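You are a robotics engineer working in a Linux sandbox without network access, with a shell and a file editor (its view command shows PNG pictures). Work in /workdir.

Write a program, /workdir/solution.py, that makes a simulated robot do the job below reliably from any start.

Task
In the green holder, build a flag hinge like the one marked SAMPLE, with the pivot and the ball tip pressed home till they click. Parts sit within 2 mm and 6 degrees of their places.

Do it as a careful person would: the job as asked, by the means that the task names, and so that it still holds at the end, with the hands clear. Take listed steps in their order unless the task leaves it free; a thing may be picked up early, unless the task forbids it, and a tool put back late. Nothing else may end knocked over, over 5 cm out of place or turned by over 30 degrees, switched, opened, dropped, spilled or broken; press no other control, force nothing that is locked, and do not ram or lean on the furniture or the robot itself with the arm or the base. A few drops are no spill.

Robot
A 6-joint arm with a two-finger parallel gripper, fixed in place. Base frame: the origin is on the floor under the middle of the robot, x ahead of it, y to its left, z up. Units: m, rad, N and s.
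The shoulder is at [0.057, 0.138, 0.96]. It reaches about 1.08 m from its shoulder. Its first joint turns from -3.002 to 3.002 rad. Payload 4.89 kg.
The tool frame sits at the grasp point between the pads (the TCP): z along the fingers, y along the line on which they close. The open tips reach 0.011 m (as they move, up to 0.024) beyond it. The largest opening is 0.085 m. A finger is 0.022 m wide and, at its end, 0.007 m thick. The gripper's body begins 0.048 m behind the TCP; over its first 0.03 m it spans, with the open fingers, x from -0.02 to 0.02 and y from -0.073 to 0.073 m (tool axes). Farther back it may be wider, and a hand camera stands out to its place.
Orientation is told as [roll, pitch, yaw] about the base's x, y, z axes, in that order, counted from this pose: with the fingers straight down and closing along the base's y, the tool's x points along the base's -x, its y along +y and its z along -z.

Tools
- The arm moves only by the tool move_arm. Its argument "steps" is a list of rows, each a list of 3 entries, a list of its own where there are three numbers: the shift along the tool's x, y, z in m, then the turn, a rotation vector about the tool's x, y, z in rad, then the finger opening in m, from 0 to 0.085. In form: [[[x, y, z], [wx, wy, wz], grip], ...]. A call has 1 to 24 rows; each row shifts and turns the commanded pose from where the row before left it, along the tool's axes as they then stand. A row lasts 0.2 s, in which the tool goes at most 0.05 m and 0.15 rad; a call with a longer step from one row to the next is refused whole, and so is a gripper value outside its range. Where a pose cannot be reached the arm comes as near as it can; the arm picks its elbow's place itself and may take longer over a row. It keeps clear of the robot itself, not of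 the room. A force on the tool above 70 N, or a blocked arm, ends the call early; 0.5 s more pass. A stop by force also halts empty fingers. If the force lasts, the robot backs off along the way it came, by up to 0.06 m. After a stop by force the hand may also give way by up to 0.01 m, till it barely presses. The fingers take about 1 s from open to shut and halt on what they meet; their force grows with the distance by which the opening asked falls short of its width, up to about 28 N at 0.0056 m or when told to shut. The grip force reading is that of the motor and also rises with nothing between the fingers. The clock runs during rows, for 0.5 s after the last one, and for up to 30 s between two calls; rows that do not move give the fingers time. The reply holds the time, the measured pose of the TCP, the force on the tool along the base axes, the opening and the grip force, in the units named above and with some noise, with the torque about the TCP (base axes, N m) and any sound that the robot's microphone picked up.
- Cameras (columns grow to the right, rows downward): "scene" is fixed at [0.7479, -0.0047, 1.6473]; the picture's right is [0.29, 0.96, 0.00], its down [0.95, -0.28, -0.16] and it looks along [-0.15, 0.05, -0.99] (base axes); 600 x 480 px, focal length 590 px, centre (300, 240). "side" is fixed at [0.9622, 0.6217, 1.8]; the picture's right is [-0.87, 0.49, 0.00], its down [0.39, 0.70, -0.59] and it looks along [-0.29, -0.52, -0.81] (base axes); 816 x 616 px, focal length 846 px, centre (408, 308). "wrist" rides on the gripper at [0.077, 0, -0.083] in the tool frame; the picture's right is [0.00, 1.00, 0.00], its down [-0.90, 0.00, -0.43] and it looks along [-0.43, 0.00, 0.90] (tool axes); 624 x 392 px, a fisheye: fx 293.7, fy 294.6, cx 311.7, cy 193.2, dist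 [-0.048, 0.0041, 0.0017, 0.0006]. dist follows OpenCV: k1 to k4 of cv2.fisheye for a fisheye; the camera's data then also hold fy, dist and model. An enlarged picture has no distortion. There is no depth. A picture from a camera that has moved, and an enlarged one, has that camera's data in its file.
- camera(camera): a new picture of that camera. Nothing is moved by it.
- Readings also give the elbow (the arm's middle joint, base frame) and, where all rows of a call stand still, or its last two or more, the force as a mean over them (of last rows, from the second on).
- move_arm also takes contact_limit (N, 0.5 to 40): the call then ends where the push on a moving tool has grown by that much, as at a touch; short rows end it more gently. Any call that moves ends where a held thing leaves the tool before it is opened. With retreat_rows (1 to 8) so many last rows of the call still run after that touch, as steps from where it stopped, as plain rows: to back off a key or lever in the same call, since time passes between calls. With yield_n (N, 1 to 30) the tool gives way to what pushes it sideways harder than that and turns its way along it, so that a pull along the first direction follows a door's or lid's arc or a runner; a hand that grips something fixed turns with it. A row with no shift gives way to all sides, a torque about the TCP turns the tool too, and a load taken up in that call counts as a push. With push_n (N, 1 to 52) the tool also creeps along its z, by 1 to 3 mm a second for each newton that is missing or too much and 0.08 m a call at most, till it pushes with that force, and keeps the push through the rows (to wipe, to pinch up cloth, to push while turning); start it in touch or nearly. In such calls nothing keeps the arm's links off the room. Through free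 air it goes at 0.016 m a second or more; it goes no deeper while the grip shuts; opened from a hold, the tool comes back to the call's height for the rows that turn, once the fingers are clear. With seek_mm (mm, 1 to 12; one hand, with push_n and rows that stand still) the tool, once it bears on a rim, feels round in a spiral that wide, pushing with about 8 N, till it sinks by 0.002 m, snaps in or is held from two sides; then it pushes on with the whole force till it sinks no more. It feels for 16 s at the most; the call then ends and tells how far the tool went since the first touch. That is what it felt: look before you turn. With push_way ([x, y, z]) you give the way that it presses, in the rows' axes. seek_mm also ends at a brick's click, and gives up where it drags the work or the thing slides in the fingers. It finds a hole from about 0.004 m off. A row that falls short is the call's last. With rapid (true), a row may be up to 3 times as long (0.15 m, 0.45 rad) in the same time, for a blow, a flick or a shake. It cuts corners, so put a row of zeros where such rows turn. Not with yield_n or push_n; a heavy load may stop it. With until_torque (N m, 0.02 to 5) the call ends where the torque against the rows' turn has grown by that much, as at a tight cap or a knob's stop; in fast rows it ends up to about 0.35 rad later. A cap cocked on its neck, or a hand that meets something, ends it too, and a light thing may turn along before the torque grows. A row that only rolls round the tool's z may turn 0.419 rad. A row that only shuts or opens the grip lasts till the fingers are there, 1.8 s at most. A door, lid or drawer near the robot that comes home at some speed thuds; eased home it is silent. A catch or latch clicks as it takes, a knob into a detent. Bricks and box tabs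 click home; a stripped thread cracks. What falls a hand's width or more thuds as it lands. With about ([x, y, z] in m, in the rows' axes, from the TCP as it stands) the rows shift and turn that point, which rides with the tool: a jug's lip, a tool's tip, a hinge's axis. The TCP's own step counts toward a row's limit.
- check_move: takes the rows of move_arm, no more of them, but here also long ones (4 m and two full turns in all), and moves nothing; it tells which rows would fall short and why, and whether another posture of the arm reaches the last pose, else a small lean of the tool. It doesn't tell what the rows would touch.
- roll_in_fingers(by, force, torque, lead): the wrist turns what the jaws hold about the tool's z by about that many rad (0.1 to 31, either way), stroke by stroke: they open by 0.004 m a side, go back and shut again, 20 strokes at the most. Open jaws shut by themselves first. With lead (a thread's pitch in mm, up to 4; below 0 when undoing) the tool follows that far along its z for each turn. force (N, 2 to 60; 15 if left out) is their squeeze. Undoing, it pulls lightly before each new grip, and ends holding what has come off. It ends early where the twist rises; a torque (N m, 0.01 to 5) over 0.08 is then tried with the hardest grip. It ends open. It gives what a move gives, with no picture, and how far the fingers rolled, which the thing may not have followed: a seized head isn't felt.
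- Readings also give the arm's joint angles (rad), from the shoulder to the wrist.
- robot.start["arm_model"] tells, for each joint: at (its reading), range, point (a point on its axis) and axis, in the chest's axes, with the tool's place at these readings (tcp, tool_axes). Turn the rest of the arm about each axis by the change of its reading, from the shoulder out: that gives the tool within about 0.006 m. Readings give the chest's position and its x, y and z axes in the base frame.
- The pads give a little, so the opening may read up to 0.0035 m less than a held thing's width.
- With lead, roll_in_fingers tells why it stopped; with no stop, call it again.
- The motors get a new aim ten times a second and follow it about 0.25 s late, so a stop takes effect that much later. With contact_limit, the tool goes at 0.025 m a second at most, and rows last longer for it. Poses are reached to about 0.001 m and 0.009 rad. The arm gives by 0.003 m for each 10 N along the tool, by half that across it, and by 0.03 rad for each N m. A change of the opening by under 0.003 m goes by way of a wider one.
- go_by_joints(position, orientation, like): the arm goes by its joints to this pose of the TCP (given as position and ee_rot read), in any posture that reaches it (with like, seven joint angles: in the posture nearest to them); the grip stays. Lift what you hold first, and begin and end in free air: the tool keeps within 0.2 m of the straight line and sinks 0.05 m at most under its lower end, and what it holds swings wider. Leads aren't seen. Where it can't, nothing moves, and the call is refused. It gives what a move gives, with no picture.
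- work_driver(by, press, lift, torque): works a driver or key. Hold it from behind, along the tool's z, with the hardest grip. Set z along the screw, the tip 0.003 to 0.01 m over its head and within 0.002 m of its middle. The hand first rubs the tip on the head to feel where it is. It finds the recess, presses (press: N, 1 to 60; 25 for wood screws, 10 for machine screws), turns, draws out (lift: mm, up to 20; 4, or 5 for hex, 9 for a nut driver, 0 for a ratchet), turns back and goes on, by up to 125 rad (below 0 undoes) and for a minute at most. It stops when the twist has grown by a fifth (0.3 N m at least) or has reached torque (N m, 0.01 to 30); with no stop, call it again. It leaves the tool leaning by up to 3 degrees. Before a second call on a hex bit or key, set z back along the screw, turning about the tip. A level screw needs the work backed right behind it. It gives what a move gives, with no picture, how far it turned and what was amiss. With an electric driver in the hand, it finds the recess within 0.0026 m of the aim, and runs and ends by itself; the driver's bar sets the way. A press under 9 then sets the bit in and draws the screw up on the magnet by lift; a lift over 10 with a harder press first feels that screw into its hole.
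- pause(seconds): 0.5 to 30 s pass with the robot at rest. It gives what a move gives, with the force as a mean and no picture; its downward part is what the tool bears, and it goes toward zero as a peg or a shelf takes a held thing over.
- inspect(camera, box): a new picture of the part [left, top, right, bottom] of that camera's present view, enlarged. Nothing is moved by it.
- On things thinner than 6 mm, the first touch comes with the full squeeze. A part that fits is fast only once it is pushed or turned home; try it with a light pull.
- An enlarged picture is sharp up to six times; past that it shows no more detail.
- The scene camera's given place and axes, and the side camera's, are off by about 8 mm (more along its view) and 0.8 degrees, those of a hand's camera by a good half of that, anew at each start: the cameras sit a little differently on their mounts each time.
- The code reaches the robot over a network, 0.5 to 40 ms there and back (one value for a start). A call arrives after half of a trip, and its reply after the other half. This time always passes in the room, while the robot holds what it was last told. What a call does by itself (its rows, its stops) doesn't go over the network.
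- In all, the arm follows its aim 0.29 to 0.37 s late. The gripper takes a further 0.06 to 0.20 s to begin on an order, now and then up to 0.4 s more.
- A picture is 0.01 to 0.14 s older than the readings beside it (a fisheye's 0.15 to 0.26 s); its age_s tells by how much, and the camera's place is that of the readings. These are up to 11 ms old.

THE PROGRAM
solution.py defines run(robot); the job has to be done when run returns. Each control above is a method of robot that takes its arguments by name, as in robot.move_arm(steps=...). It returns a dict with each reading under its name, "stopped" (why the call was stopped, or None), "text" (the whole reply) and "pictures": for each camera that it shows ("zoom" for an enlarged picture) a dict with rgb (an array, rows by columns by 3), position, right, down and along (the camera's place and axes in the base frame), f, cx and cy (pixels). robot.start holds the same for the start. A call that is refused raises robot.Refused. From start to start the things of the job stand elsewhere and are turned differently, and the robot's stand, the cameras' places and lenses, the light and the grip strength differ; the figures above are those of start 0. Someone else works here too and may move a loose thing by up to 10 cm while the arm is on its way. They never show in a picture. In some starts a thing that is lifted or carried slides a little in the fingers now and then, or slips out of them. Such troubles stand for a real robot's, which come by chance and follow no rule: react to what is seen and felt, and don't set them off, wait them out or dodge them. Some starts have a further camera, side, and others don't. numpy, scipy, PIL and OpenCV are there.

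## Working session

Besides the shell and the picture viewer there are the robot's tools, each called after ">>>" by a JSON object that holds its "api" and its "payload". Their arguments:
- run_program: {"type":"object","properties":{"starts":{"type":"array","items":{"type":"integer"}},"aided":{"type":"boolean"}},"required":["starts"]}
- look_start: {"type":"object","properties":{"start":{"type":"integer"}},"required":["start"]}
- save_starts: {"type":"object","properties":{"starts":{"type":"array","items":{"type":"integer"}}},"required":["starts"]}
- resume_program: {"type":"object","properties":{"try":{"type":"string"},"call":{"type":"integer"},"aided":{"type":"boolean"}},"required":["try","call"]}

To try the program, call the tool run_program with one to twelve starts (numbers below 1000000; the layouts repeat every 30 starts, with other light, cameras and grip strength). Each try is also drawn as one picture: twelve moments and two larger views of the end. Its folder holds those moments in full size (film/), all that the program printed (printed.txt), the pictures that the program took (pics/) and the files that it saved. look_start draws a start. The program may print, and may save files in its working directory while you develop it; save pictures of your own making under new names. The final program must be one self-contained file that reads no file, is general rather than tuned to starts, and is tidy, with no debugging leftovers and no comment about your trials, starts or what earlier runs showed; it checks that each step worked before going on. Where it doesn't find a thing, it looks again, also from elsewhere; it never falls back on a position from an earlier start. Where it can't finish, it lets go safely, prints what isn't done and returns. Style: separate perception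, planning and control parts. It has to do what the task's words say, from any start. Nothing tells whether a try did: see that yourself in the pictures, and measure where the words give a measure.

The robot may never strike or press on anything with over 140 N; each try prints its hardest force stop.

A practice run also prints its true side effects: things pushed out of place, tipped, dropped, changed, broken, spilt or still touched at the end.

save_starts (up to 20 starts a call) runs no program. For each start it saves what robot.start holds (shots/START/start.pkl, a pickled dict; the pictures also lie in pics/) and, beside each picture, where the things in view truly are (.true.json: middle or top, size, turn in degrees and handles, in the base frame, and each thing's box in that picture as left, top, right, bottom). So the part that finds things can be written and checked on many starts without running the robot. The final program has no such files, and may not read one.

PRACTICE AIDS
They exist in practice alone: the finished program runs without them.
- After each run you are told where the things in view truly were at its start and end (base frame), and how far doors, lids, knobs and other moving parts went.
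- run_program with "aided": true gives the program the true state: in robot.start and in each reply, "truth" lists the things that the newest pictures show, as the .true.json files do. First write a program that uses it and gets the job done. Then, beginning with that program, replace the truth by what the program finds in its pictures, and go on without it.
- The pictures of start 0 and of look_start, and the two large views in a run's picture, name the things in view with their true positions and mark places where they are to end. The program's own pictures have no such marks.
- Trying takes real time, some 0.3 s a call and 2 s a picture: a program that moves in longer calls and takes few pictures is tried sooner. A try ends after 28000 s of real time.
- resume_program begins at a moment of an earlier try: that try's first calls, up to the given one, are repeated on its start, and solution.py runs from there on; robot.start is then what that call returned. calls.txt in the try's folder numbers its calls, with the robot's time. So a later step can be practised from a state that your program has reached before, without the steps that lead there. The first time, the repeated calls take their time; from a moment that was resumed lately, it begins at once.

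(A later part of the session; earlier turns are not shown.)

```bash
cd /workdir/dev; cat s06_job.py
```

```text
# ======================================================================================
# The job
# ======================================================================================

USUAL_BENCH = 0.75      # where the search for the bench top begins
PATIENCE = 12           # how many mishaps with one part it takes to give up
SWEEPS = ((0.83, 0.38), (0.72, 0.38), (0.87, 0.3))     # distance from the robot, height of the hand
LEAF_TOLERANCE = np.radians(2.5)
STRADDLE = 0.0125       # a finger opening that lets the pivot pass, but nothing that is threaded on it


class Job:
    """Keeps track of what stands where, and builds the hinge part by part."""

    def __init__(self, robot):
        self.arm = Arm(robot)
        self.eyes = Eyes(robot, self.arm)
        self.height = USUAL_BENCH
        self.holder = None
        self.fixtures = []      # the holder and the sample
        self.loose = []         # boards, and parts that are not built in yet
        self.built = []         # the hinge so far, from the bottom up
        self.held = None        # the part in the hand, in the tool frame
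        self.taken = False      # whether the next part has been in the hand,
        self.felt = False       # and whether it was felt to go into its place
        self.surveys = 0
        self.first_views = []   # the bench before any part was touched,
        self.first_found = []   # and the loose things on it then
        self.searched = []      # where close looks were taken since a part was last picked up

    def things(self, without=None):
        return [body for body in (*self.fixtures, *self.loose, *self.built) if body is not without]

    def room(self, without=None):
        return Room(self.height, self.things(without))

    def go(self, tool):
        opening = self.arm.opening if self.held else self.arm.order
        self.arm.travel(plan_way(self.room(), self.arm.aim, tool, opening, self.held))

    def rise_to(self, height):
        """Lifts the hand, with what it holds, to a height above the bench."""
        self.arm.rise(self.height + height - lowest(self.arm.tool, self.arm.opening, self.held))

    def look_at(self, point, radius, yaw, lean):
        self.go(plan_view(self.room(), point, yaw, 0.22, lean, floor=0.125))
        return self.eyes.look(point, radius)

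    # ---- finding things ----

    def overview(self, bearing, distance, height):
        """A view of the bench from above, at a bearing and a distance from the robot."""
        point = distance * level(bearing) + self.height * EZ
        self.go(aimed(point - 0.07 * level(bearing) + height * EZ, bearing))
        return self.eyes.look(point, 0.225)

    def find_holder(self, distance, height):
        """Sweeps the bench from above until the holder is found."""
        views = []
        for bearing in (0, -0.25, 0.25, 0.5, -0.5, 0.75, -0.75, 1.0, -1.0, 1.25, -1.25):
            views.append(self.overview(bearing, distance, height))
            layers = Layers(views[-3:], 0.85 * level(bearing) + self.height * EZ, 0.35)
            holder = surest(borne_out(views, layers.guesses(HOLDER, 3), [], 0.4))
            if holder and len(views) > 1:
                return holder
        raise Trouble("the green holder was not found")

    def calibrate(self, holder):
        """Measures the holder and the camera's mount from several sides."""
        out, room = heading(holder.at), Room(self.height, [])
        views, holders = [], []
        for yaw, lean, aside in ((0, -0.3, 0), (0, 0.3, 0.25), (1.3, 0, -0.3), (2.4, -0.2, 0.2),
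                                 (-1.3, 0, 0.3), (-2.4, -0.2, -0.2)):
            self.go(plan_view(room, holder.middle, out + yaw, 0.3, lean, aside, floor=0.18))
            view = self.eyes.look(holder.middle, 0.07)
            guess = best_shift([view], holder, lattice((0.02, 0.02, 0.008), 1.3 * MM, view.eye[:3, :3]))
            seen = fit([view], guess, Doubt(0.01, 0.03))
            if seen.quality > 0.45:
                views.append(view)
                holders.append(seen)
        if len(views) < 4:
            raise Trouble("the holder could not be measured")
        self.holder = calibrate(views, holders, self.eyes.mount)
        self.height = self.holder.at[2] - HOLDER_FLOOR * MM
        self.fixtures = [self.holder]

    def missing(self):
        """The shapes that should be lying about and have not been found, the plainest first."""
        order = [PARTS_BOARD, PEG_BOARD, LONG, SHORT, PIVOT, RACE, WASHER, TIP]
        shapes = [PARTS_BOARD, PEG_BOARD, *(shape for shape, _ in HINGE[len(self.built):])]
        for body in self.loose:
            shapes.remove(body.shape)
        return sorted(shapes, key=order.index)

    def look_closer(self, hint, earlier):
        """The part that close views, unlike any earlier ones, show near a hint in whatever pose."""
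        self.searched.append(hint.middle)
        centre, half = np.array([*hint.middle[:2], self.height]), hint.radius + 0.035
        views, others = [], self.things()
        for side in (-0.9, 0, 0.9):
            with contextlib.suppress(NoWay):
                views.append(self.look_at(hint.middle, half, heading(centre) + side, -0.1))
        if len(views) < 2:
            return None
        guesses = [hint, *Layers(views, centre, half, earlier).poses(hint.shape, 12, others)]
        found = surest(borne_out(views, guesses, others, 0.35, earlier))
        found = found and find_again(views, found, others)
        if found is None or found.skin()[:, 2].min() < self.height - 3.5 * MM:
            return None
        return found if found.shape not in SMALL or found.quality > 0.62 else None

    def promise(self, hint):
        """How much a hint is worth a close look; less for each that was taken there before."""
        looks = sum(np.linalg.norm(hint.middle - spot) < 0.03 for spot in self.searched)
        return hint.quality - 0.06 * looks

    def find(self, shape, views, layers):
        """A missing thing: at its usual place, at its first one, or wherever else it shows."""
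        others, enough = self.things(), 0.55 if shape in ROUND else 0.42
        usual = [place for board in self.loose if board.shape is PARTS_BOARD
                 for place in places_on(views, board, shape, others)]
        likely = surest(borne_out(views, usual, others, 0.3))
        if likely and likely.quality > 0.53:
            return likely
        first = [body for body in self.first_found if body.shape is shape]
        guesses = layers.guesses(shape, 8, others)
        elsewhere = 0.7 if shape in (PARTS if first else ROUND) else enough
        found = surest(borne_out(views, first, others, enough + 0.1)
                       + borne_out(views, guesses, others, elsewhere, self.first_views))
        if shape is PIVOT and usual:    # it may be caught askew in the mouth of its socket
            with contextlib.suppress(NoWay):
                found = found or self.look_over(usual[0])
        elif likely:
            found = found or self.look_closer(likely, ())
        for hint in sorted(guesses, key=self.promise, reverse=True)[:2 if shape in PARTS else 0]:
            found = found or self.look_closer(hint, self.first_views)
        return found

    def search(self, views):
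        """Adds the missing things that the views show."""
        centre = self.holder.at - 0.06 * level(heading(self.holder.at)) - HOLDER_FLOOR * MM * EZ
        layers = Layers(views, centre, np.abs(self.holder.pose[:2, :2]) @ [0.58, 0.3], self.first_views)
        if len(self.fixtures) == 1 and not self.first_views:
            sample = surest(borne_out(views, layers.guesses(SAMPLE, 6), self.fixtures, 0.4))
            self.fixtures += [sample] if sample else []
        for shape in self.missing():
            found = self.find(shape, views, layers)
            self.loose += [found] if found else []

    def take_stock(self):
        """Looks over the bench until the boards and the loose parts are all found."""
        out, views = heading(self.holder.at), []
        for distance, height in SWEEPS:
            self.surveys += 1
            bearings = out + np.array([-0.56, -0.33, -0.11, 0.11, 0.33]) + 0.11 * (self.surveys % 2 == 0)
            if heading(self.arm.tool[:3, 3]) > out:
                bearings = bearings[::-1]
            views += [self.overview(bearing, distance, height) for bearing in bearings]
            self.search(views)
            if not self.missing():
                if not (self.first_views or self.built or self.taken):
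                    self.first_views = views[:5]
                    self.first_found = [Body(body.shape, body.pose) for body in self.loose]
                return

    # ---- checking the hinge ----

    def next_seat(self):
        return seat_of(self.holder, *HINGE[len(self.built)])

    def count_in(self, seat):
        self.built.append(seat)
        self.taken = self.felt = False

    def views_of(self, seat):
        """Two slanted views of a seat and of the space over it."""
        out = heading(self.holder.pose[:3, 1] * np.sign(self.holder.pose[:3, 1] @ self.holder.at))
        sides = (0.7, -0.7) if self.arm.tool[:3, 1] @ level(out) < 0 else (-0.7, 0.7)
        point = seat.middle + 0.02 * EZ
        return [self.look_at(point, seat.radius + 0.04, out + side, -0.25) for side in sides]

    def look_over(self, seat):
        """The part that is at or over a seat; else None."""
        others = [body for body in self.things()
                  if body.shape is not seat.shape or gap(body.pose, seat.pose)[0] > 0]
        return find_over(self.views_of(seat), seat, others)

    def check_base(self):
        """Makes sure that the short wing still stands in the holder; alone, it can be put back."""
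        wing = self.built[0]
        if refit(self.views_of(wing), wing, self.things(without=wing)).quality < 0.35:
            if len(self.built) == 1:
                self.built, self.taken, self.felt = [], False, False
            raise Trouble("the short wing is no longer in the holder")

    def has_clicked(self):
        """Whether one snap joint more has been heard to take than the hinge has so far."""
        return self.arm.clicks > sum(body.shape in PRESSED for body in self.built)

    def review(self):
        """Looks whether the next part is in the hinge, and presses it home if it needs that.

        A part that is caught on top of the hinge counts as loose again.
        """
        seat = self.next_seat()
        seen = self.look_over(seat)
        done = seen and is_over(seen, seat, 3 * MM)
        if seat.shape in PRESSED:
            if seen and is_over(seen, seat, 8 * MM) and not self.has_clicked():
                self.press_home(seen, seat)
                seen = self.look_over(seat)
            done = self.has_clicked() or (seen and is_over(seen, seat, 2 * MM))
        elif seen and not done and is_threaded(seen, self.holder):
            done = self.press_home(seen, seat)
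            if not done:
                raise Trouble(f"the {seat.shape.name} sticks on the pivot")
        if done:
            self.count_in(seat)
        elif seen:
            self.loose.append(seen)
            self.felt = False

    def true_up(self):
        """Sees to it that the long wing's leaf lies opposite the short one."""
        index = [shape for shape, _ in HINGE].index(LONG)
        seat = seat_of(self.holder, *HINGE[index])
        for _ in range(4):
            seen = self.look_over(seat)
            if seen is None:
                raise Trouble("the long wing is not seen in the hinge")
            if angle_between(seen.pose[:3, 0], seat.pose[:3, 0]) < LEAF_TOLERANCE:
                self.built[index] = seat
                return
            self.built[index] = Body(LONG, pose(frame(EZ, seen.pose[:3, 0]), seat.at))
            self.swing(self.built[index], seat)
            self.built[index] = seat
        raise Trouble("the long wing does not stay opposite the short one")

    # ---- picking up ----

    def check_surroundings(self, view):
        """Follows small shifts of the loose things in a view; larger ones call for a new survey."""
        for body in self.loose:
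            skin = body.skin()
            if np.mean(view.inside(view.project(skin)) & view.unhidden(skin, ())) > 0.7:
                seen = find_again([view], body, self.things(without=body))
                if seen is None:
                    raise Trouble(f"the {body.shape.name} is not where it was")
                if np.hypot(*(seen.middle - body.middle)[:2]) > 2.5 * MM:
                    body.pose = shifted(seen.pose, (body.middle - seen.middle) * EZ)

    def locate(self, part, views):
        """Adds a close view of a part to the views, and measures the part in them."""
        views.append(self.eyes.look(part.middle, part.radius + 0.008))
        others = self.things(without=part)
        seen = find_again(views, part, others)
        if seen is None or rated(views[-1:], seen, others).evidence < -20:
            seen = find_again(views[-1:], part, others)
        if seen is None:
            raise Trouble(f"the {part.shape.name} is not where it was")
        sunk = self.room(part).floor(seen.at) - seen.at[2] if is_flat(seen) else 0
        part.pose = shifted(seen.pose, max(sunk, 0) * EZ)

    def stand_off(self, part, grasp, clear):
        """Brings the hand over a part, with the fingers out of the camera's way if there is room."""
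        tool, wide = standoff(part, grasp, clear), min(grasp.opening + 0.02, WIDEST)
        self.arm.order = wide if self.room().admits(tool, wide, 3 * MM) else grasp.opening
        self.go(tool)

    def approach(self, part, goal):
        """Comes up to a part, measures it on the way, and returns a grasp and a place for it.

        The handling is planned anew whenever the part proves to lie otherwise than it was planned for.
        """
        def plan():
            return *plan_handling(self.room(part), self.holder, part, goal, self.arm.aim), part.pose

        views = []
        grasp, place, planned_for = plan()
        self.stand_off(part, grasp, 0.08)
        self.check_surroundings(self.eyes.look(part.middle, 0.1))
        self.locate(part, views)
        holds_good = not grasp.snug and is_near(part.pose, planned_for, 4 * MM, 0.15)
        for _ in range(3):
            if not holds_good:
                grasp, place, planned_for = plan()
            self.stand_off(part, grasp, 0.012)
            self.locate(part, views)
            holds_good = is_near(part.pose, planned_for, 8 * MM, 0.3)
            if holds_good:
                return grasp, place
        raise Trouble(f"it is not clear how the {part.shape.name} lies")

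    def pick_up(self, part, grasp):
        """Takes hold of a part and lifts it off whatever it sits on."""
        self.arm.order = grasp.opening
        higher = max(self.room(part).top(part.middle) - part.skin()[:, 2].max(), 0)
        tool, before = part.pose @ grasp.tool, standoff(part, grasp, higher + 0.004)
        self.arm.move(before)
        tips = finger_reach(grasp.opening) * EZ
        self.arm.align(tips, carry(before, tips), (0.45 if grasp.snug else 0.7) * MM)
        length, beyond = (tool[:3, 3] - self.arm.tool[:3, 3]) @ tool[:3, 2], 2.5 * MM * grasp.snug
        if self.arm.creep(tool[:3, 2], length + beyond, 5) - beyond > 2 * MM:
            raise Trouble(f"the fingers met something beside the {part.shape.name}")
        self.arm.grip(0)
        self.taken = True
        fits = grasp.rough or -4 * MM < self.arm.opening - grasp.width < 2.5 * MM
        if not (fits and self.arm.holds_something):
            raise Trouble(f"the fingers missed the {part.shape.name}")
        self.loose = [body for body in self.loose if body is not part]
        self.held, gripped = part.within(inverse(self.arm.tool)), self.arm.opening
        self.searched = []
        self.arm.shift(max(self.room().top(part.at) + 0.012 - part.at[2], 0.035) * EZ, 0.01)
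        if self.arm.opening < gripped - 2 * MM and not grasp.rough:
            self.let_down()
            raise Trouble(f"the {part.shape.name} has slid in the fingers")

    # ---- setting down ----

    def measure_held(self, more_looks=2):
        """Measures the part in the fingers; higher up, if it blends in with what is behind it."""
        body, start = self.held.within(self.arm.tool), self.arm.aim
        view = self.eyes.look(body.middle, body.radius + 0.02)
        seen = find_held(view, self.held)
        if more_looks and self.arm.holds_something and (not seen or is_vague(view, seen.within(view.tool))):
            self.arm.rise(0.012)
            self.measure_held(more_looks - 1)
            self.arm.move(start)
        elif seen:
            self.held = seen
        else:
            raise Trouble(f"the {body.shape.name} is not seen in the fingers")

    def holds_threaded(self):
        return is_threaded(self.held.within(self.arm.tool), self.holder)

    def line_up(self, place, offset, measured):
        """Brings the held part to just over a place; returns the pose that it is to take there."""
        shape, opening = self.held.shape, self.arm.opening + 0.01
        for attempt in range(5):
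            _, target = plan_placing(self.room(), self.held, opening, place, self.arm.aim)
            if target is None:
                break
            rise = place.entry - Body(shape, target).skin()[:, 2].min()
            hover = shifted(target, (rise + HOVER) * EZ) @ inverse(self.held.pose)
            if (measured or attempt) and is_near(self.arm.tool, hover, 0.012, 0.12):
                over = shifted(target, (rise + 0.004) * EZ + offset)
                self.arm.move(over @ inverse(self.held.pose))
                self.arm.align(self.held.at, over[:3, 3], (0.35 if shape is SHORT else 0.5) * MM)
                return target
            self.go(hover)
            self.measure_held()
        raise Trouble(f"there is no way to set the {shape.name} down")

    def set_down(self, place):
        """Lowers the held part until it is at its place, and lifts it for a new try if it catches."""
        shape = self.held.shape
        for attempt, nudge in enumerate((0, 0, 1.2, -1.2, 2.2, -2.2)):
            offset = nudge * MM * unit(self.arm.tool[:3, 0] * [1, 1, 0])
            if shape is SHORT:
                offset = (nudge / 3 - 0.6) * MM * self.holder.pose[:3, 0]
            target = self.line_up(place, offset, measured=attempt > 0)
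            start = self.arm.tool[2, 3]
            length = start - letting_go(self.held, target, self.arm.opening + 0.01)[2, 3]
            beyond = 0 if shape in RINGS else 4 * MM
            left = self.arm.creep(-EZ, length + beyond, 5) - beyond
            if left < (8 if shape in PRESSED else 2) * MM or self.holds_threaded():
                return Body(shape, target)
            self.arm.shift((start + HOVER - 0.004 - self.arm.tool[2, 3]) * EZ, 0.01)
            self.measure_held()
        raise Trouble(f"the {shape.name} does not go into its place")

    def press(self, forces):
        """Pushes down, ever harder, until a little after the click or until the fingers slide on."""
        start = self.arm.tool[2, 3]
        for force in forces:
            clicked = self.has_clicked()
            self.arm.push(-EZ, force, 6)
            if clicked or self.arm.tool[2, 3] < start - 9 * MM:
                break
        self.arm.push(-EZ, 2, 4)

    def press_home(self, part, seat):
        """Presses on a part in the hinge with the finger tips; returns whether they got it to its seat."""
        opening, forces = (0, (10, 15, 20, 25, 30, 30)) if part.shape in PRESSED else (STRADDLE, (5, 10, 15))
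        top = np.array([*self.holder.at[:2], max(body.skin()[:, 2].max() for body in (part, *self.built))])
        tips, end = finger_reach(opening) * EZ, seat.skin()[:, 2].max()
        self.arm.order = opening
        self.go(poised(top + 0.02 * EZ, opening))
        self.arm.align(tips, top + 0.015 * EZ, 0.6 * MM)
        start = self.arm.tool[2, 3]
        if self.arm.creep(-EZ, carry(self.arm.tool, tips)[2] - end + 3 * MM, 5) > MM:
            self.press(forces)
        left = carry(self.arm.tool, tips)[2] - end
        self.arm.shift(4 * MM * EZ)
        self.arm.grip(0.03)
        self.arm.shift((start - self.arm.tool[2, 3]) * EZ)
        return abs(left) < 2 * MM

    def swing(self, wing, seat):
        """Takes the long wing's leaf between the fingers and turns it about the pivot to its seat."""
        grip = min((aimed(LEAF_GRIP * MM + finger_reach(0) * EZ, yaw) for yaw in (0, np.pi)),
                   key=lambda tool: abs(roll(seat.pose @ tool)))
        self.arm.order = 0.024
        self.go(shifted(wing.pose @ grip, 0.05 * EZ))
        if self.arm.creep(-EZ, 0.05, 5) > 3 * MM:
            raise Trouble("the fingers met something beside the long wing's leaf")
        self.arm.grip(0.006)
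        self.arm.travel([[between(wing.pose, seat.pose, share) @ grip for share in np.linspace(0, 1, 12)]])
        self.arm.grip(0.016)
        self.arm.shift(0.05 * EZ)

    def release(self, body):
        """Opens the fingers a little and draws them up until they are clear of the part."""
        self.arm.grip(self.arm.opening + 0.01)
        self.held = None
        top = max(body.skin()[:, 2].max(), self.room().top(body.at))
        self.arm.shift(max(top + 0.012 - lowest(self.arm.tool, self.arm.opening), 0.02) * EZ)

    def let_down(self):
        """Lowers the held part, however it hangs, until it rests on something, and lets it go."""
        self.arm.creep(-EZ, lowest(self.arm.tool, self.arm.opening) - self.height, 3)
        self.release(self.held.within(self.arm.tool))

    def put_aside(self, spot=None):
        """Lets the held part down on a free spot of the bench; turned as it is, if no spot is given."""
        body, room = self.held.within(self.arm.tool), self.room()
        spot = spot or place_on_bench(room, self.holder, body.shape, [body.pose[:3, :3]], body.middle, True)
        _, target = plan_placing(room, self.held, self.arm.opening + 0.01, spot, self.arm.aim)
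        if target is not None:
            self.go(shifted(target, HOVER * EZ) @ inverse(self.held.pose))
        self.let_down()

    def add_next(self):
        """Takes the next part to the hinge, or to a spot from which it can be taken there."""
        seat = self.next_seat()
        if self.felt and seat.shape in self.missing():
            self.count_in(seat)     # it went in, and it is nowhere else
            return
        parts = [body for body in self.loose if body.shape is seat.shape]
        if not parts:
            raise Trouble(f"the {seat.shape.name} was not found")
        part, goal = max(parts, key=lambda body: body.at[2]), place_in_hinge(seat, self.holder.at[2])
        grasp, place = self.approach(part, goal)
        self.pick_up(part, grasp)
        if grasp.rough:
            self.put_aside(place)
            raise Trouble(f"the {seat.shape.name} had to be laid in the open first")
        placed = self.set_down(place)
        self.felt = place is goal
        if self.felt and seat.shape in PRESSED:
            self.press((8, 12, 15, 15))
        self.release(placed)
        if place is not goal:
            self.loose.append(placed)
            return
        self.review()
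        if self.felt:
            raise Trouble(f"the {seat.shape.name} is not seen in the hinge")

    # ---- the whole ----

    def clear_hand(self):
        """Sets down what the hand still holds, opens it, and draws it up out of the way."""
        if self.held and self.arm.holds_something and not self.holds_threaded():
            try:
                self.arm.rise(0.02)
                self.put_aside()
            except Trouble:
                self.arm.creep(-EZ, lowest(self.arm.tool, self.arm.opening) - self.height, 3)
        self.held = None
        self.arm.grip(max(self.arm.opening + 0.01, 0.03))
        self.rise_to(0.14)

    def take_bearings(self, attempt):
        """Frees the hand and finds out where everything is now."""
        self.clear_hand()
        self.loose = []
        if self.holder is None:
            self.arm.grip(WIDEST)
            self.calibrate(self.find_holder(*SWEEPS[attempt % len(SWEEPS)]))
        if self.built:
            self.check_base()
        if self.taken:
            self.review()
        if len(self.built) < len(HINGE):
            self.take_stock()

    def build(self):
        for _ in range(3 * len(HINGE)):
            if len(self.built) == len(HINGE):
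                self.true_up()
                return
            self.add_next()
        raise Trouble("the parts do not stay in their places")

    def do(self):
        """Builds the hinge, looking anew after each mishap; returns whether it is finished."""
        mishaps = []        # how many parts were built in at each
        while mishaps.count(len(self.built)) < PATIENCE:
            try:
                self.take_bearings(len(mishaps))
                self.build()
                return True
            except (Trouble, ValueError, cv2.error) as trouble:     # a picture or a fit may be degenerate
                print(f"Mishap: {trouble}.")
                mishaps.append(len(self.built))
        return False

    def withdraw(self):
        try:
            self.clear_hand()
            self.rise_to(0.25)
        except Trouble as trouble:
            print(f"The hand could not be drawn back: {trouble}.")


def run(robot):
    job = Job(robot)
    try:
        finished = job.do()
    finally:
        job.withdraw()
    if finished:
        print("The hinge is built.")
    else:
        left = [shape.name for shape, _ in HINGE[len(job.built):]]
        print(f"Not done: fitting the {', '.join(left)}." if left else "Not done: truing up the long wing.")
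```

```bash
cd /workdir/dev; cat s03_find.py
```

```text
# ======================================================================================
# Perception: searching the bench
# ======================================================================================

CELL = 2 * MM
REACH = 1.03            # how far from the robot a part can be taken from the bench


class Layers:
    """The level edges that several views show, laid onto level planes round a point.

    An edge gathers the votes of all views only on the plane at its true height. The edges that
    earlier views show too are left out.
    """

    def __init__(self, views, centre, half, earlier=()):
        self.height = centre[2]
        self.corner = centre[:2] - half
        self.size = np.round(2 * np.asarray(half) / CELL * np.ones(2)).astype(int)
        self.plans = [self._plan(view) for view in views]
        self.earlier = [self._plan(view) for view in earlier]
        self.layers = {}

    def _plan(self, view):
        """The view's edge maps as if all that it shows lay on the lowest plane."""
        square = np.array([[0, 0], [200, 0], [200, 200], [0, 200]], np.float32)
        foot = view.eye[:3, 3] + view.eye[:3, 2] * (self.height - view.eye[2, 3]) / view.eye[2, 2]
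        start = foot[:2] - 0.4
        places = np.column_stack([foot[:2] + (square - 100) * MM, [self.height] * 4])
        warp = cv2.getPerspectiveTransform(square + 300, view.project(places).astype(np.float32))
        smooth = cv2.GaussianBlur(view.rgb, (0, 0), max(0.01, 0.4 * (view.scale(foot) * MM - 1)))
        flags = cv2.WARP_INVERSE_MAP | cv2.INTER_LINEAR
        picture = cv2.warpPerspective(smooth, warp, (800, 800), flags=flags, borderMode=cv2.BORDER_REPLICATE)
        grid = np.stack([*np.meshgrid(*(start[:, None] + (np.arange(100) * 8 + 3.5) * MM)),
                         np.full((100, 100), self.height)], -1).reshape(-1, 3)
        valid = view.inside(view.project(grid), 6) & view.unhidden(grid, ())
        valid = np.kron(valid.reshape(100, 100), np.ones((8, 8), np.uint8))
        maps = edge_maps(picture, 3.5, valid > 0) * valid
        return view.eye[:3, 3], start, np.dstack([*maps, valid])

    def layer(self, step):
        """Votes by edge direction on the plane so many cells above the lowest."""
        if step not in self.layers:
            votes = self._votes(self.plans, step)
            if self.earlier:
                votes -= 0.8 * np.clip(self._votes(self.earlier, step), 0, np.maximum(votes, 0))
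            votes = np.moveaxis(votes / 2, 2, 0).astype(np.int8)
            self.layers[step] = np.pad(votes, ((0, 0), (64, 64), (64, 64)))
        return self.layers[step]

    def _votes(self, plans, step):
        total = np.zeros((*self.size[::-1], BINS + 1), np.float32)
        for eye, start, plan in plans:
            spread = (eye[2] - self.height) / (eye[2] - self.height - step * CELL)
            offset = (eye[:2] + spread * (self.corner - eye[:2]) - start) / MM
            warp = np.column_stack([np.eye(2) * spread * CELL / MM, offset])
            total += cv2.warpAffine(plan, warp, tuple(self.size), flags=cv2.WARP_INVERSE_MAP)
        votes = total[..., :BINS] - 0.6 * total[..., :BINS].mean(axis=2, keepdims=True)
        return votes / (total[..., BINS:] + 0.3)

    def scores(self, body):
        """For each cell, the best score and yaw of the body when it is moved there and turned."""
        eye = carry(inverse(body.pose), body.middle + 0.5 * EZ)
        points, tangents = body.shape.outline(eye)
        keep = (np.abs(tangents @ body.pose[2, :3]) < 0.45) & ~body.shape.hides(points, eye, 1.1 * MM)
        pick = np.flatnonzero(keep)[np.linspace(0, keep.sum() - 1, 70).astype(int)]
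        points, tangents = carry(body.pose, points[pick]), tangents[pick] @ body.pose[:3, :3].T
        layers = [self.layer(round(z / CELL)) for z in points[:, 2]]
        is_round = body.shape in ROUND and tilt(body.pose) < 0.1
        count = 1 if is_round else int(2 * np.pi * np.hypot(*points.T[:2]).max() / (4.5 * MM))
        best, yaws = np.zeros(self.size[::-1], np.int16), np.zeros(self.size[::-1], np.float32)
        width, depth = self.size
        for yaw in np.arange(count) * 2 * np.pi / count:
            cells = np.round(points @ turn(yaw * EZ).T[:, :2] / CELL).astype(int) + 64
            bins = direction_bin(tangents @ turn((yaw + np.pi / 2) * EZ).T)
            total = np.zeros_like(best)
            for layer, k, (x, y) in zip(layers, bins, cells):
                total += layer[k, y:y + depth, x:x + width]
            if is_lying_pivot(body):    # a long straight edge looks like it too, but runs on
                x, y, _ = turn(yaw * EZ) @ body.pose[:3, 2] * PIVOT_LENGTH * MM / CELL
                total -= np.max([ndimage.shift(total, (k * y, k * x), order=0) for k in (-1, 1)], axis=0)
            yaws[total > best] = yaw
            np.maximum(best, total, out=best)
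        return best / np.float32(127 * len(points)), yaws

    def guesses(self, shape, count, others=()):
        """The likeliest places of a shape that the other things leave free: standing, and lying."""
        found = []
        for lying in (False, True):
            stances = [body for body in resting(shape) if (abs(body.pose[2, 2]) < 0.7) == lying]
            if stances:
                found += first_free(self._peaks(stances), count, others)
        return found

    def poses(self, shape, count, others):
        """The likeliest poses of a part that may lie or lean in any way."""
        found = []
        for stance in resting(shape) + leaning(shape):
            scores, yaws = self.scores(stance)
            found.append(self._placed(stance, scores, yaws, *np.unravel_index(scores.argmax(), scores.shape)))
        return first_free(sorted(found, key=lambda body: -body.quality), count, others)

    def _peaks(self, stances):
        scores, yaws = (np.array(part) for part in zip(*map(self.scores, stances)))
        top = scores.max(axis=0)
        peaks = np.argwhere((top == ndimage.maximum_filter(top, 7)) & (top > 0.1))
        for y, x in sorted(peaks, key=lambda cell: -top[tuple(cell)])[:80]:
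            k = scores[:, y, x].argmax()
            yield self._placed(stances[k], scores[k], yaws[k], y, x)

    def _placed(self, stance, scores, yaws, y, x):
        place = pose(turn(yaws[y, x] * EZ), [*(self.corner + np.array([x, y]) * CELL), self.height])
        return Body(stance.shape, place @ stance.pose, scores[y, x])


def is_lying_pivot(body):
    return body.shape is PIVOT and abs(body.pose[2, 2]) < 0.3


def first_free(guesses, count, others):
    """The first few guesses that are clear of the other things and, if parts, within reach."""
    free = (guess for guess in guesses if not overlaps(guess, others, 4 * MM)
            and (guess.shape not in PARTS or np.hypot(*guess.middle[:2]) < REACH))
    return list(itertools.islice(free, count))


def rested(shape, rotation, lift=0.0):
    """The shape so turned, with its middle over the origin and its lowest point at z = lift."""
    body = Body(shape, pose(rotation))
    return Body(shape, pose(rotation, [*-body.middle[:2], lift - body.skin()[:, 2].min()]))


def resting(shape):
    """The ways in which a shape may rest on the bench or on a board, apart from its yaw."""
    upright, over = np.eye(3), turn(np.pi * EX)
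    lying = [turn(side * np.pi / 2 * EX) for side in (1, -1)]
    if shape is SHORT:
        flat = [upright, over] + [turn(0.167 * EY) @ r for r in lying]
        slanted = [turn(pitch * EY) for pitch in (-0.3, -0.16, 0.16, 0.3)]
    elif shape is LONG:
        flat = [turn(0.058 * EY), turn(0.103 * EY) @ lying[0]]
        slanted = [turn(pitch * EY) for pitch in (-0.17, -0.06, 0.17, 0.28)]
    elif shape in ROUND:
        flat = [upright] + {PIVOT: lying[:1], TIP: [turn(1.66 * EX)], RACE: lying[:1], WASHER: []}[shape]
        slanted = []
    else:
        return [rested(shape, upright)]
    return ([rested(shape, r, lift) for r in flat for lift in (0, BOARD_TOP * MM)]
            + [rested(shape, r) for r in slanted])


def leaning(shape):
    """A part in stances of all kinds, with its lowest point on the bench or on a board."""
    stances = []
    for polar in np.arange(0.25, 3.0 if shape in (SHORT, PIVOT, TIP) else 1.7, 0.25):
        count = round(22 * np.sin(polar)) if shape in WINGS else 1
        for spin in np.arange(count) * 2 * np.pi / count:
            stances += [rested(shape, turn(polar * EX) @ turn(spin * EZ), lift) for lift in (0, 8 * MM)]
    return stances


def has_colour(views, body, others):
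    """Whether the body's upper side shows the colour of its material."""
    skin = body.skin()
    top = skin[skin[:, 2] > skin[:, 2].max() - 3 * MM] if body.shape in RINGS else skin[::5]
    top = top + 0.25 * (body.middle - top) * [1, 1, 0]
    colours = np.concatenate([view.colours(top, others) for view in views])
    if len(colours) < 4:
        return False
    red, green, blue = np.median(colours + 5, axis=0)
    if body.shape is HOLDER:
        return green > 1.2 * red and green > 1.03 * blue
    if body.shape in RINGS:
        return (green > 225 or min(red, green) > 1.35 * blue) == (body.shape is WASHER)
    return True


def overlaps(body, others, depth=2.5 * MM):
    """Whether the body shares its place with one of the others."""
    skin = body.skin()
    inner = np.concatenate([skin, (skin + body.middle) / 2])
    for other in others:
        apart = np.linalg.norm(other.middle - body.middle)
        if body.shape in ROUND and other.shape in ROUND and apart < 14 * MM:
            return True
        socket = body.shape is PIVOT and other.shape is PARTS_BOARD and tilt(body.pose) < 0.2
        near = apart < other.radius + body.radius
        if near and not socket and np.mean(other.distance(inner) < -depth) > 0.06:
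            return True
    return False


def best(bodies):
    return max(bodies, key=lambda body: body.evidence)


def right_way_round(views, body, others):
    """Settles which end is which, for the shapes whose ends look alike or nearly so."""
    flip = np.pi * (EZ if body.shape is PEG_BOARD else EX)
    other = rated(views, body.turned(flip, body.shape.bounds[0]), others)
    if body.shape in (SHORT, PIVOT, PEG_BOARD):
        return best([body, other])
    return other if body.shape in (LONG, *RINGS) and body.pose[2, 2] < 0 else body


def is_flat(body):
    """Whether the body is a board or a small round part that seems to stand level."""
    return body.shape not in PARTS or (body.shape in SMALL and tilt(body.pose) < 0.15)


def refit(views, guess, others, **options):
    """Fits a body near a guess. What seems to stand level is taken to do so."""
    flat = is_flat(guess)
    if flat:
        rotation = frame(EZ, guess.pose[:3, 0])
        guess = Body(guess.shape, pose(rotation, guess.middle - rotation @ guess.shape.bounds[0]))
    doubt = Doubt((5 * MM, 5 * MM, 3 * MM), (0.004, 0.004, 0.1) if flat else 0.1)
    return fit(views, guess, doubt, others, **options)


def rival_quality(views, earlier, body, others):
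    """How well the body fits where it should not: in earlier views and, if a rod, past its ends."""
    lengths = (-PIVOT_LENGTH, PIVOT_LENGTH) if is_lying_pivot(body) else ()
    past = [Body(PIVOT, body.pose @ pose(None, length * MM * EZ)) for length in lengths]
    return surest([rated(earlier, body, others), *(rated(views, rod, others) for rod in past)]).quality


def borne_out(views, guesses, others, enough, earlier=()):
    """The guesses that the views, unlike any earlier ones, bear out well enough once fitted."""
    found = []
    for guess in guesses:
        seen = [view for view in views if view.inside(view.project(guess.middle), -20)]
        if seen and not overlaps(guess, others, 4 * MM):
            body = refit(seen, guess, others, reaches=(4, 3, 2, 1.5))
            if guess.shape is PIVOT:    # from so far off, its highlight may draw the outline away
                body = surest([body, refit(seen, guess, others)])
            if (body.quality > max(enough, rival_quality(seen, earlier, body, others) + 0.22)
                    and not overlaps(body, others) and has_colour(seen, body, others)):
                found.append(right_way_round(seen, body, others))
    return found


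def surest(bodies):
    return max(bodies, key=lambda body: body.quality, default=None)


def places_on(views, board, shape, others):
    """Where the parts board may hold a part of a shape."""
    seats = RING_PEGS if shape in RINGS else [PIVOT_SOCKET] if shape is PIVOT else []
    places = [Body(shape, board.pose @ pose(None, np.array(seat) * MM)) for seat in seats]
    if shape is TIP:
        middle = Body(TIP, board.pose @ pose(None, BOARD_TOP * MM * EZ))
        shifts = lattice((0.066, 0.046, 0), 2 * MM, board.pose[:3, :3])
        for shift in shifts[np.argsort(-shift_scores(views, middle, shifts)[0])[:400]]:
            place = Body(TIP, shifted(middle.pose, shift))
            if len(places) < 5 and not overlaps(place, [*others, *places]):
                places.append(place)
    return places


SWINGS = [side * angle for angle in (0.08, 0.16, 0.25, 0.36, 0.5, 0.7) for side in (-1, 1)]


def twists(body, angles=(-0.14, -0.07, 0.07, 0.14)):
    """The body as it is and, if it is a wing, turned about its knuckle by each of the angles."""
    return [body] + [body.turned(angle * EZ, np.zeros(3)) for angle in angles if body.shape in WINGS]


def lookalikes(body):
    """Poses in which most of a wing's or the pivot's outline stays where it is."""
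    if body.shape is PIVOT:
        return [Body(PIVOT, body.pose @ pose(None, slide * MM * EZ)) for slide in np.arange(-20, 20, 0.8)]
    return twists(body, np.arange(-0.8, 0.8, 0.025))


def best_fit(views, guesses, shifts, refine, others=(), count=3):
    """The best of the guesses once they are shifted onto the edges and refined.

    A pose that looks much the same is taken instead if the views clearly speak for it. For that
    they have to show a wing's leaf there, as a leaf may well blend in with what is behind it.
    """
    def refined(options, shifts, count):
        slid = [best_shift(views, option, shifts, others) for option in options]
        return best(map(refine, sorted(slid, key=lambda body: -body.evidence)[:count]))

    seen = refined(guesses, shifts, count)
    if seen.shape in (*WINGS, PIVOT):
        other = refined(lookalikes(seen), np.zeros((1, 3)), 2)
        shown = other.quality * other.visible - seen.quality * seen.visible
        if other.evidence > seen.evidence + 8 and (shown > 15 or seen.shape is PIVOT):
            return other
    return seen


def find_again(views, body, others):
    """The body as the views show it close to where it was; None if it is not there."""
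    shifts = lattice((6 * MM, 6 * MM, 0), MM)
    seen = best_fit(views, twists(body), shifts, lambda guess: refit(views, guess, others), others)
    if seen.quality < 0.45 or (seen.quality < 0.85 and not has_colour(views, seen, others)):
        return None
    return right_way_round(views, seen, others) if body.shape in (SHORT, PIVOT) else seen


def pivot_support(view, pivot):
    """How well a view bears out the pivot's lower end, its lowest stretch, its top, and all of it."""
    match = Matches(view, pivot, 0.5 * MM)
    support, z = match.support(), match.points[:, 2] / MM
    return [support[zone].sum() / max(zone.sum(), 1) for zone in (z < 1.3, z < 10, z > SHAFT - 5, z > -1)]


def is_vague(view, body):
    """Whether the body is the pivot, and the view does not bear out where its lower end is."""
    return body.shape is PIVOT and pivot_support(view, body)[0] < 0.38


def find_held(view, held):
    """A part between the pads, in the tool frame, which may have slid or swung since last seen."""
    axes, expected = view.tool[:3, :3], held.within(view.tool)
    pads = carry(inverse(held.pose), (finger_reach(view.opening) - 6 * MM) * EZ)

    def slide(body):
        return carry(body.pose, pads) - carry(expected.pose, pads)

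    def swung(angles):
        return [body for angle in angles for body in twists(expected.turned(angle * held.pose[1, :3], pads))]

    def near(guess, swing=0.05):
        doubt = Doubt((0.8 * MM, 0.5 * MM, 4 * MM), (0.03, swing, 0.05), axes, pads)
        return fit([view], guess, doubt, guess=Body(held.shape, shifted(guess.pose, -slide(guess))))

    def far(guess):
        return fit([view], guess, Doubt((3 * MM, 0.5 * MM, 3 * MM), 0.07, axes, pads))

    def anywhere():
        shifts = lattice((0.024, 0, 0.024), 1.2 * MM, axes)
        return best_fit([view], swung((0, *SWINGS)), shifts, far, count=5)

    def merit(pivot):
        moved = 60 * np.linalg.norm(slide(pivot)) + angle_between(pivot.pose[:3, 2], expected.pose[:3, 2])
        return sum(pivot_support(view, pivot)) - min(moved, 0.8)

    if held.shape is PIVOT:     # its sides look much the same however it has swung, so its ends decide
        shifts, guesses = lattice((0, MM, 0.02), MM, axes), swung(np.arange(-12, 13) * 0.02)
        seen = max([anywhere(), *(near(best_shift([view], g, shifts), 0.01) for g in guesses)], key=merit)
    else:
        seen = best_fit([view], [expected], lattice((2 * MM, MM, 8 * MM), MM, axes), near)
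        if seen.quality < 0.72:
            other = anywhere()
            slid = np.linalg.norm(slide(other) - slide(seen))
            margin = min(0.08 + 10 * slid, 0.25)    # the longer the slide, the plainer it has to be
            seen = other if other.evidence > seen.evidence + margin * seen.visible else seen
    return seen.within(inverse(view.tool)) if seen.quality > 0.45 else None


def find_over(views, seat, others):
    """A part at its seat in the hinge or caught anywhere above it; None if it is not there."""
    def upright(guess):
        return fit(views, guess, Doubt((1.5 * MM, 1.5 * MM, 3 * MM), (0.02, 0.02, 0.1)), others)

    def askew(guess):
        return fit(views, guess, Doubt(3 * MM, 0.1), others)

    seen = best_fit(views, twists(seat), lattice((MM, MM, 0.04), MM) + 0.032 * EZ, upright, others)
    if seen.quality < 0.65:
        tilted = [seat.turned(angle * level(2 * np.pi * k / count), np.zeros(3))
                  for angle, count in ((0.08, 4), (0.16, 8), (0.25, 12), (0.36, 16)) for k in range(count)]
        shifts = lattice((5 * MM, 5 * MM, 0.03), 1.5 * MM) + 0.03 * EZ
        other = best_fit(views, tilted, shifts, askew, others, 5)
        seen = other if other.quality > seen.quality + 0.12 else seen
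    there = seen.quality > 0.55 and seen.at[2] > seat.at[2] - 1.7 * MM and has_colour(views, seen, others)
    return seen if there else None


def is_over(part, seat, height):
    """Whether a part stands upright on the axis of its seat, less than a height above it."""
    off = part.at - seat.at
    return np.hypot(*off[:2]) < 2 * MM and off[2] < height and tilt(part.pose) < 0.1


def is_threaded(part, holder):
    """Whether a part sits on the pivot's shaft. If lifted, it may jam and take the whole hinge along."""
    off = part.at - holder.at
    return (part.shape in (*RINGS, LONG) and np.hypot(*off[:2]) < 4 * MM
            and off[2] < (BORE_FLOOR + SHAFT - 2) * MM)


class Eyes:
    """Takes enlarged pictures with the wrist camera."""

    def __init__(self, robot, arm):
        self.arm, self.mount = arm, Mount()
        self.lens = robot.start["pictures"]["wrist"]

    def look(self, point, radius):
        """A view of a ball round a point, from where the arm stands."""
        ray = carry(inverse(self.arm.tool @ self.mount.pose), point)
        angle, size = angle_between(ray, EZ), np.array(self.lens["rgb"].shape[1::-1])
        bent = angle * np.polyval([*self.lens["dist"][::-1], 1], angle ** 2)
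        middle = np.array([self.lens["cx"], self.lens["cy"]]) + self.lens["f"] * bent * unit(ray[:2])
        half = np.clip(self.lens["f"] * np.arctan(radius / np.linalg.norm(ray)), 52, 150)
        middle = np.clip(middle, half, size - half)
        box = [int(edge) for edge in (*(middle - half), *(middle + half))]
        picture = self.arm.call("inspect", camera="wrist", box=box)["pictures"]["zoom"]
        rotation = frame(picture["along"], picture["right"]) @ NOMINAL_MOUNT[:3, :3].T
        return View(picture, pose(rotation, self.arm.tool[:3, 3]), self.arm.opening, self.mount)
```

```bash
cd /workdir/dev; cat x_dev.py v.py lib.py sum.sh lg.sh; grep -n "HOVER" s0*.py; ls /workdir/runs 2>/dev/null | tail -5; ls /workdir | head -30
```

```text
# ---- development logging (not part of the final file) ----
import time as _time, pickle as _pickle, re as _re
_print = print
_LOG = []
def print(*a): note(*a)
def note(*a):
    _LOG.append(" ".join(map(str, a)))
    with open("log.txt", "a") as f: f.write(_LOG[-1] + "\n")
_QUIET = True
def show(b): return f"{b.shape.name} {np.round(b.at*1e3,1).tolist()} ax {np.round(b.pose[:3,2],3).tolist()} yaw {np.degrees(heading(b.pose[:3,0])):.1f} q {b.quality:.2f}"
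_VIEWS = []; _FITS = []
class _Spy:
    def __init__(s, robot): s.r = robot; s.start = robot.start; s.Refused = robot.Refused; s.n = 0
    def __getattr__(s, name):
        f = getattr(s.r, name)
        def call(**kw):
            r = f(**kw); s.n += 1
            if name != "inspect":
                opts = " ".join(f"{k}={v}" for k, v in kw.items() if k not in ("steps", "push_way"))
                extra = {k: v for k, v in r.items() if k not in ("text", "pictures", "stopped", "clock", "position", "ee_rot", "force", "torque", "gripper_width", "grip_force", "joint angles", "elbow", "chest position", "chest axes", "mean force", "truth", "stops so far", "joints allow a turn about the tool's z of")}
                note(f"   #{s.n} t{r.get('clock')} {name.replace('move_arm','')}[{len(kw.get('steps', []))}] {opts or ''} p{np.round(np.array(r.get('position'))*1e3,1).tolist()} F{r.get('mean force', r.get('force'))} w{r.get('gripper_width')} g{r.get('grip_force')} {r['stopped'] or ''} {extra or ''}")
            else: note(f"   #{s.n} view {len(_VIEWS)} rss {_rss()}")
            return r
        return call
_look = Eyes.look
def _look2(s, *a):
    v = _look(s, *a); v.index = len(_VIEWS); _VIEWS.append(dict(jpg=cv2.imencode(".png", v.rgb)[1], f=v.f, cx=v.centre[0] + .5, cy=v.centre[1] + .5, tool=v.tool, w=v.opening)); _MOUNT[:] = [v.mount]; _dump(); return v
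_MOUNT = []
def _dump(always=False):
    if always or len(_VIEWS) % 5 == 3 or True: _pickle.dump(dict(views=_VIEWS, fits=_FITS, mount=_MOUNT[0].pose if _MOUNT else None), open("views.pkl", "wb"))
Eyes.look = _look2
_fit = fit
def fit(views, start, doubt, others=(), **kw):
    b = _fit(views, start, doubt, others, **kw)
    if len(kw.get("reaches", [0])) and kw.get("reaches", [0])[0] < 4:
        _LAST.append(b)
    return b
_LAST = []
def _finder(name):
    f = globals()[name]
    def g(views, body, *a):
        _LAST.clear(); r = f(views, body, *a); vs = views if isinstance(views, list) else [views]
        b = max(_LAST, key=lambda x: x.quality) if r is None else r.within(vs[0].tool) if name == "find_held" else r
        ref = body.within(vs[0].tool) if name == "find_held" else body
        note("      " + name, [v.index for v in vs], "NONE" if r is None else "", show(b), "moved", np.round((b.at - ref.at) * 1e3, 1).tolist(), f"{np.degrees(gap(b.pose, ref.pose)[1]):.0f}deg")
        _FITS.extend((v.index, b.shape.name, b.pose.copy(), v.outline(b, a[0] if a else ())[1]) for v in vs)
        return r
    globals()[name] = g
for _n in ("find_again", "find_held", "find_over"): _finder(_n)
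def _wrap(name):
    f = getattr(Job, name)
    def g(s, *a, **k):
        t = _time.process_time()
        note(">", name, *[x.name if isinstance(x, Shape) else show(x) for x in a if isinstance(x, (Shape, Body))])
        try: r = f(s, *a, **k)
        except Trouble as e:
            if not getattr(e, 'noted', 0): note('!!', e); e.noted = 1
            raise
        if name == "search":
            for b in s.things(): note("      ", show(b))
        if name == "measure_held" and a: note("!! (looked again higher up)")
        if name == "calibrate":
            e = inverse(NOMINAL_MOUNT) @ s.eyes.mount.pose; note("      mount", np.round(e[:3, 3] * 1e3, 2), np.round(np.degrees(turn_vector(e[:3, :3])), 2), show(s.holder))
        if _time.process_time() - t > 3: note("<", name, f"{_time.process_time() - t:.0f}s")
        return r
    setattr(Job, name, g)
for _n in [n for n in vars(Job) if n not in ("things", "room", "go", "overview", "missing", "find", "rise_to", "next_seat", "look_at", "promise", "check_grip", "look_over", "views_of", "holds_threaded", "locate", "has_clicked", "build", "do") and not n.startswith("_") and callable(getattr(Job, n))]: _wrap(_n)
_plan_handling = plan_handling
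def plan_handling(room, holder, part, goal, start):
    t = _time.process_time(); g, p = _plan_handling(room, holder, part, goal, start)
    T = part.pose @ g.tool
    note("      plan", "goal" if p is goal else "bench", f"cost {g.cost:.2f} snug {g.snug} tool z {np.round(T[:3,2],2).tolist()} y {np.round(T[:3,1],2).tolist()} {_time.process_time()-t:.1f}s")
    return g, p
_run = run
def run(robot):
    import faulthandler; faulthandler.enable(open("fault.txt", "w"))
    try:
        _run(_Spy(robot))
    finally:
        _dump(True)
        _print(_LOG[-1][:200])
# usage: v.py RUNDIR [view indices...]  -> pics/a.png with the fitted outlines
import sys,pickle,cv2,numpy as np,glob
d=glob.glob('/workdir/runs/'+sys.argv[1])[0]; D=pickle.load(open(d+'/views.pkl','rb'))
idx=[int(a) for a in sys.argv[2:]] or range(len(D['views'])); ims=[]
for i in idx:
    im=cv2.imdecode(D['views'][i]['jpg'],1)[...,::-1].copy(); last={}
    for j,name,p,px in D['fits']:
        if j==i: last[name]=px
    for k,px in enumerate(last.values()):
        for u in px: cv2.circle(im,tuple(np.round(u*16).astype(int).tolist()),16,[(0,0,255),(255,0,255),(0,255,255)][k%3],-1,cv2.LINE_AA,4)
    cv2.putText(im,str(i),(8,40),0,1.3,(0,255,0),3); ims.append(im)
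c=min(len(ims),2 if len(ims)==4 else 3 if len(ims)<=9 else 4 if len(ims)<=16 else 6)
while len(ims)%c: ims.append(ims[0]*0)
M=np.vstack([np.hstack(ims[i:i+c]) for i in range(0,len(ims),c)]); s=min(1,1400/M.shape[1])
cv2.imwrite('/workdir/pics/a.png',cv2.resize(M,None,fx=s,fy=s,interpolation=cv2.INTER_AREA))
import glob,pickle,time,sys,json,re
for _f in sorted(glob.glob('/workdir/dev/s[0-9][0-9]_*.py')): exec(compile(open(_f).read(),_f,'exec'))
np.set_printoptions(suppress=True,linewidth=170,precision=3)
def draw(v,bodies,k=1,others=()):
    im=cv2.resize(v.rgb,None,fx=k,fy=k,interpolation=cv2.INTER_CUBIC)
    for b in bodies:
        for u in v.outline(b,others)[1]: cv2.circle(im,tuple(np.round(((u+.5)*k-.5)*16).astype(int).tolist()),14,(255,0,0),-1,cv2.LINE_AA,4)
    return im
def sheet(ims,cols,name='/workdir/pics/a.png',scale=1):
    ims=list(ims)
    while len(ims)%cols: ims.append(ims[0]*0)
    M=np.vstack([np.hstack(ims[i:i+cols]) for i in range(0,len(ims),cols)]); cv2.imwrite(name,cv2.resize(M,None,fx=scale,fy=scale,interpolation=cv2.INTER_AREA)[...,::-1])
def show(b): return f"{b.shape.name} {np.round(b.at*1e3,2)} axis {np.round(b.pose[:3,2],3)} yaw {np.degrees(heading(b.pose[:3,0])):.1f} q {b.quality:.2f}"
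def views_of(run):
    D=pickle.load(open(glob.glob('/workdir/runs/'+run)[0]+'/views.pkl','rb')); m=Mount(); m.pose=D['mount']
    class L(dict):
        def __missing__(s,i):
            z=D['views'][i]; s[i]=View(dict(z,rgb=cv2.imdecode(z['jpg'],1)),z['tool'],z['w'],m); return s[i]
    F={}
    for j,name,p,px in D['fits']: F[j,name]=p
    return L(),F
def crop(v,point,half,bodies=(),out=470,others=()):
    u=v.project(np.array(point)); h=half*v.scale(point); k=out/(2*h)
    im=cv2.warpAffine(v.rgb,np.array([[k,0,out/2-k*u[0]],[0,k,out/2-k*u[1]]]),(out,out),flags=cv2.INTER_CUBIC)
    for b in bodies:
        for p in v.outline(b,others)[1]: cv2.circle(im,tuple(np.round(((p-u)*k+out/2)*16).astype(int).tolist()),18,(255,0,0),-1,cv2.LINE_AA,4)
    return im
def views_from_pics(run,opening=0.085):
    fs=sorted(glob.glob(f'/workdir/runs/{run}/pics/*_zoom.json'),key=lambda f:int(f.split('/')[-1].split('_')[0])); m=Mount()
    class L(dict):
        files=fs; mount=m; w=opening
        def __missing__(s,i):
            z=json.load(open(fs[i])); R=frame(z['along'],z['right'])@NOMINAL_MOUNT[:3,:3].T
            s[i]=View(dict(z,rgb=cv2.imread(fs[i][:-4]+'png')[...,::-1].copy()),pose(R,np.array(z['position'])-R@NOMINAL_MOUNT[:3,3]),s.w,m); s[i].index=i; return s[i]
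    return L()
def recalibrate(V,idx,at,yaw=-90):
    holder=Body(HOLDER,pose(turn(np.radians(yaw)*EZ),at)); vs=[];hs=[]
    for i in idx:
        v=V[i]; g=best_shift([v],holder,lattice((0.02,0.02,0.008),1.3*MM,v.eye[:3,:3])); s=fit([v],g,Doubt(0.01,0.03))
        if s.quality>0.45: vs.append(v);hs.append(s)
    return calibrate(vs,hs,V.mount)
#!/bin/bash
# usage: sum.sh RUNPREFIX  -> troubles and doubtful fits of each start
for d in /workdir/runs/$1_start*; do echo "== ${d##*/}: $(grep -c '^   #' $d/log.txt) calls, $(grep -o "heard': '[a-z, ]*" $d/log.txt | cut -c10- | tr '\n' ' ')"
grep -E "^DROP|^!!|^Trace|plan bench|^> press_home|^> swing|NONE| q 0\.[0-5].*moved|moved.*[^0-9]([5-9]|[1-9][0-9])\.[0-9][],]" $d/log.txt | sed -E 's/ ax \[[^]]*\]//; s/^ +//' | cut -c1-140; done
#!/bin/bash
# usage: lg.sh RUN [from-pattern]  -> condensed log without the moves
cat /workdir/runs/$1/log.txt | grep -vE "^   #[0-9]+ view" | grep -E "^[>!<]|heard|stopped|      (plan|held|mount)|^      (fit|  ?[a-z])|^[a-z]" | cut -c1-190
s04_plan.py:10:HOVER = 0.032           # how far over its place a carried part is looked at
s04_plan.py:409:        rise = place.entry - Body(held.shape, target).skin()[:, 2].min() + HOVER
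s06_job.py:346:            hover = shifted(target, (rise + HOVER) * EZ) @ inverse(self.held.pose)
s06_job.py:370:            self.arm.shift((start + HOVER - 0.004 - self.arm.tool[2, 3]) * EZ, 0.01)
s06_job.py:432:            self.go(shifted(target, HOVER * EZ) @ inverse(self.held.pose))
039_start1764
039_start1919
040_start144
040_start1764
040_start1919
__pycache__
dev
pics
runs
shots
solution.py
start0
```

```bash
cd /workdir; python dev/v.py 040_start1919 27 28; grep -n "find_held" runs/040_start1919/log.txt | head
```

```text
86:      find_held [19]  short wing [810.2, -15.9, 804.7] ax [0.002, -0.004, 1.0] yaw -87.4 q 0.60 moved [0.2, -0.2, 0.0] 2deg
93:      find_held [20]  short wing [810.5, -14.1, 801.8] ax [-0.006, 0.007, 1.0] yaw -90.2 q 0.58 moved [0.1, -0.6, -0.6] 1deg
101:      find_held [21]  short wing [810.8, -14.9, 802.5] ax [-0.003, 0.005, 1.0] yaw -90.1 q 0.59 moved [0.0, -0.2, -0.1] 0deg
153:      find_held [27]  pivot [804.5, -24.1, 834.7] ax [0.061, 0.115, 0.992] yaw -135.5 q 0.50 moved [-5.5, -8.9, -0.8] 7deg
157:      find_held [28]  pivot [815.2, -7.4, 839.0] ax [-0.056, -0.105, 0.993] yaw -135.0 q 0.63 moved [4.1, 7.6, 2.8] 7deg
206:      find_held [34]  washer [809.8, -14.1, 907.9] ax [-0.006, -0.022, 1.0] yaw -150.0 q 0.94 moved [-0.1, 0.3, 0.4] 1deg
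252:      find_held [40]  ball race [810.4, -15.8, 908.3] ax [-0.003, 0.044, 0.999] yaw -134.8 q 0.87 moved [-0.5, -0.3, 0.2] 3deg
297:      find_held [46]  washer [809.5, -14.3, 906.6] ax [-0.002, -0.012, 1.0] yaw -135.0 q 0.96 moved [-0.0, 0.3, 0.3] 1deg
342:      find_held [52]  long wing [810.8, -15.1, 905.1] ax [-0.004, 0.011, 1.0] yaw 90.0 q 0.66 moved [0.0, 0.1, -0.7] 1deg
387:      find_held [58]  ball tip [811.1, -13.8, 905.4] ax [0.003, -0.006, 1.0] yaw -150.0 q 0.88 moved [0.2, 0.8, -0.2] 1deg
```

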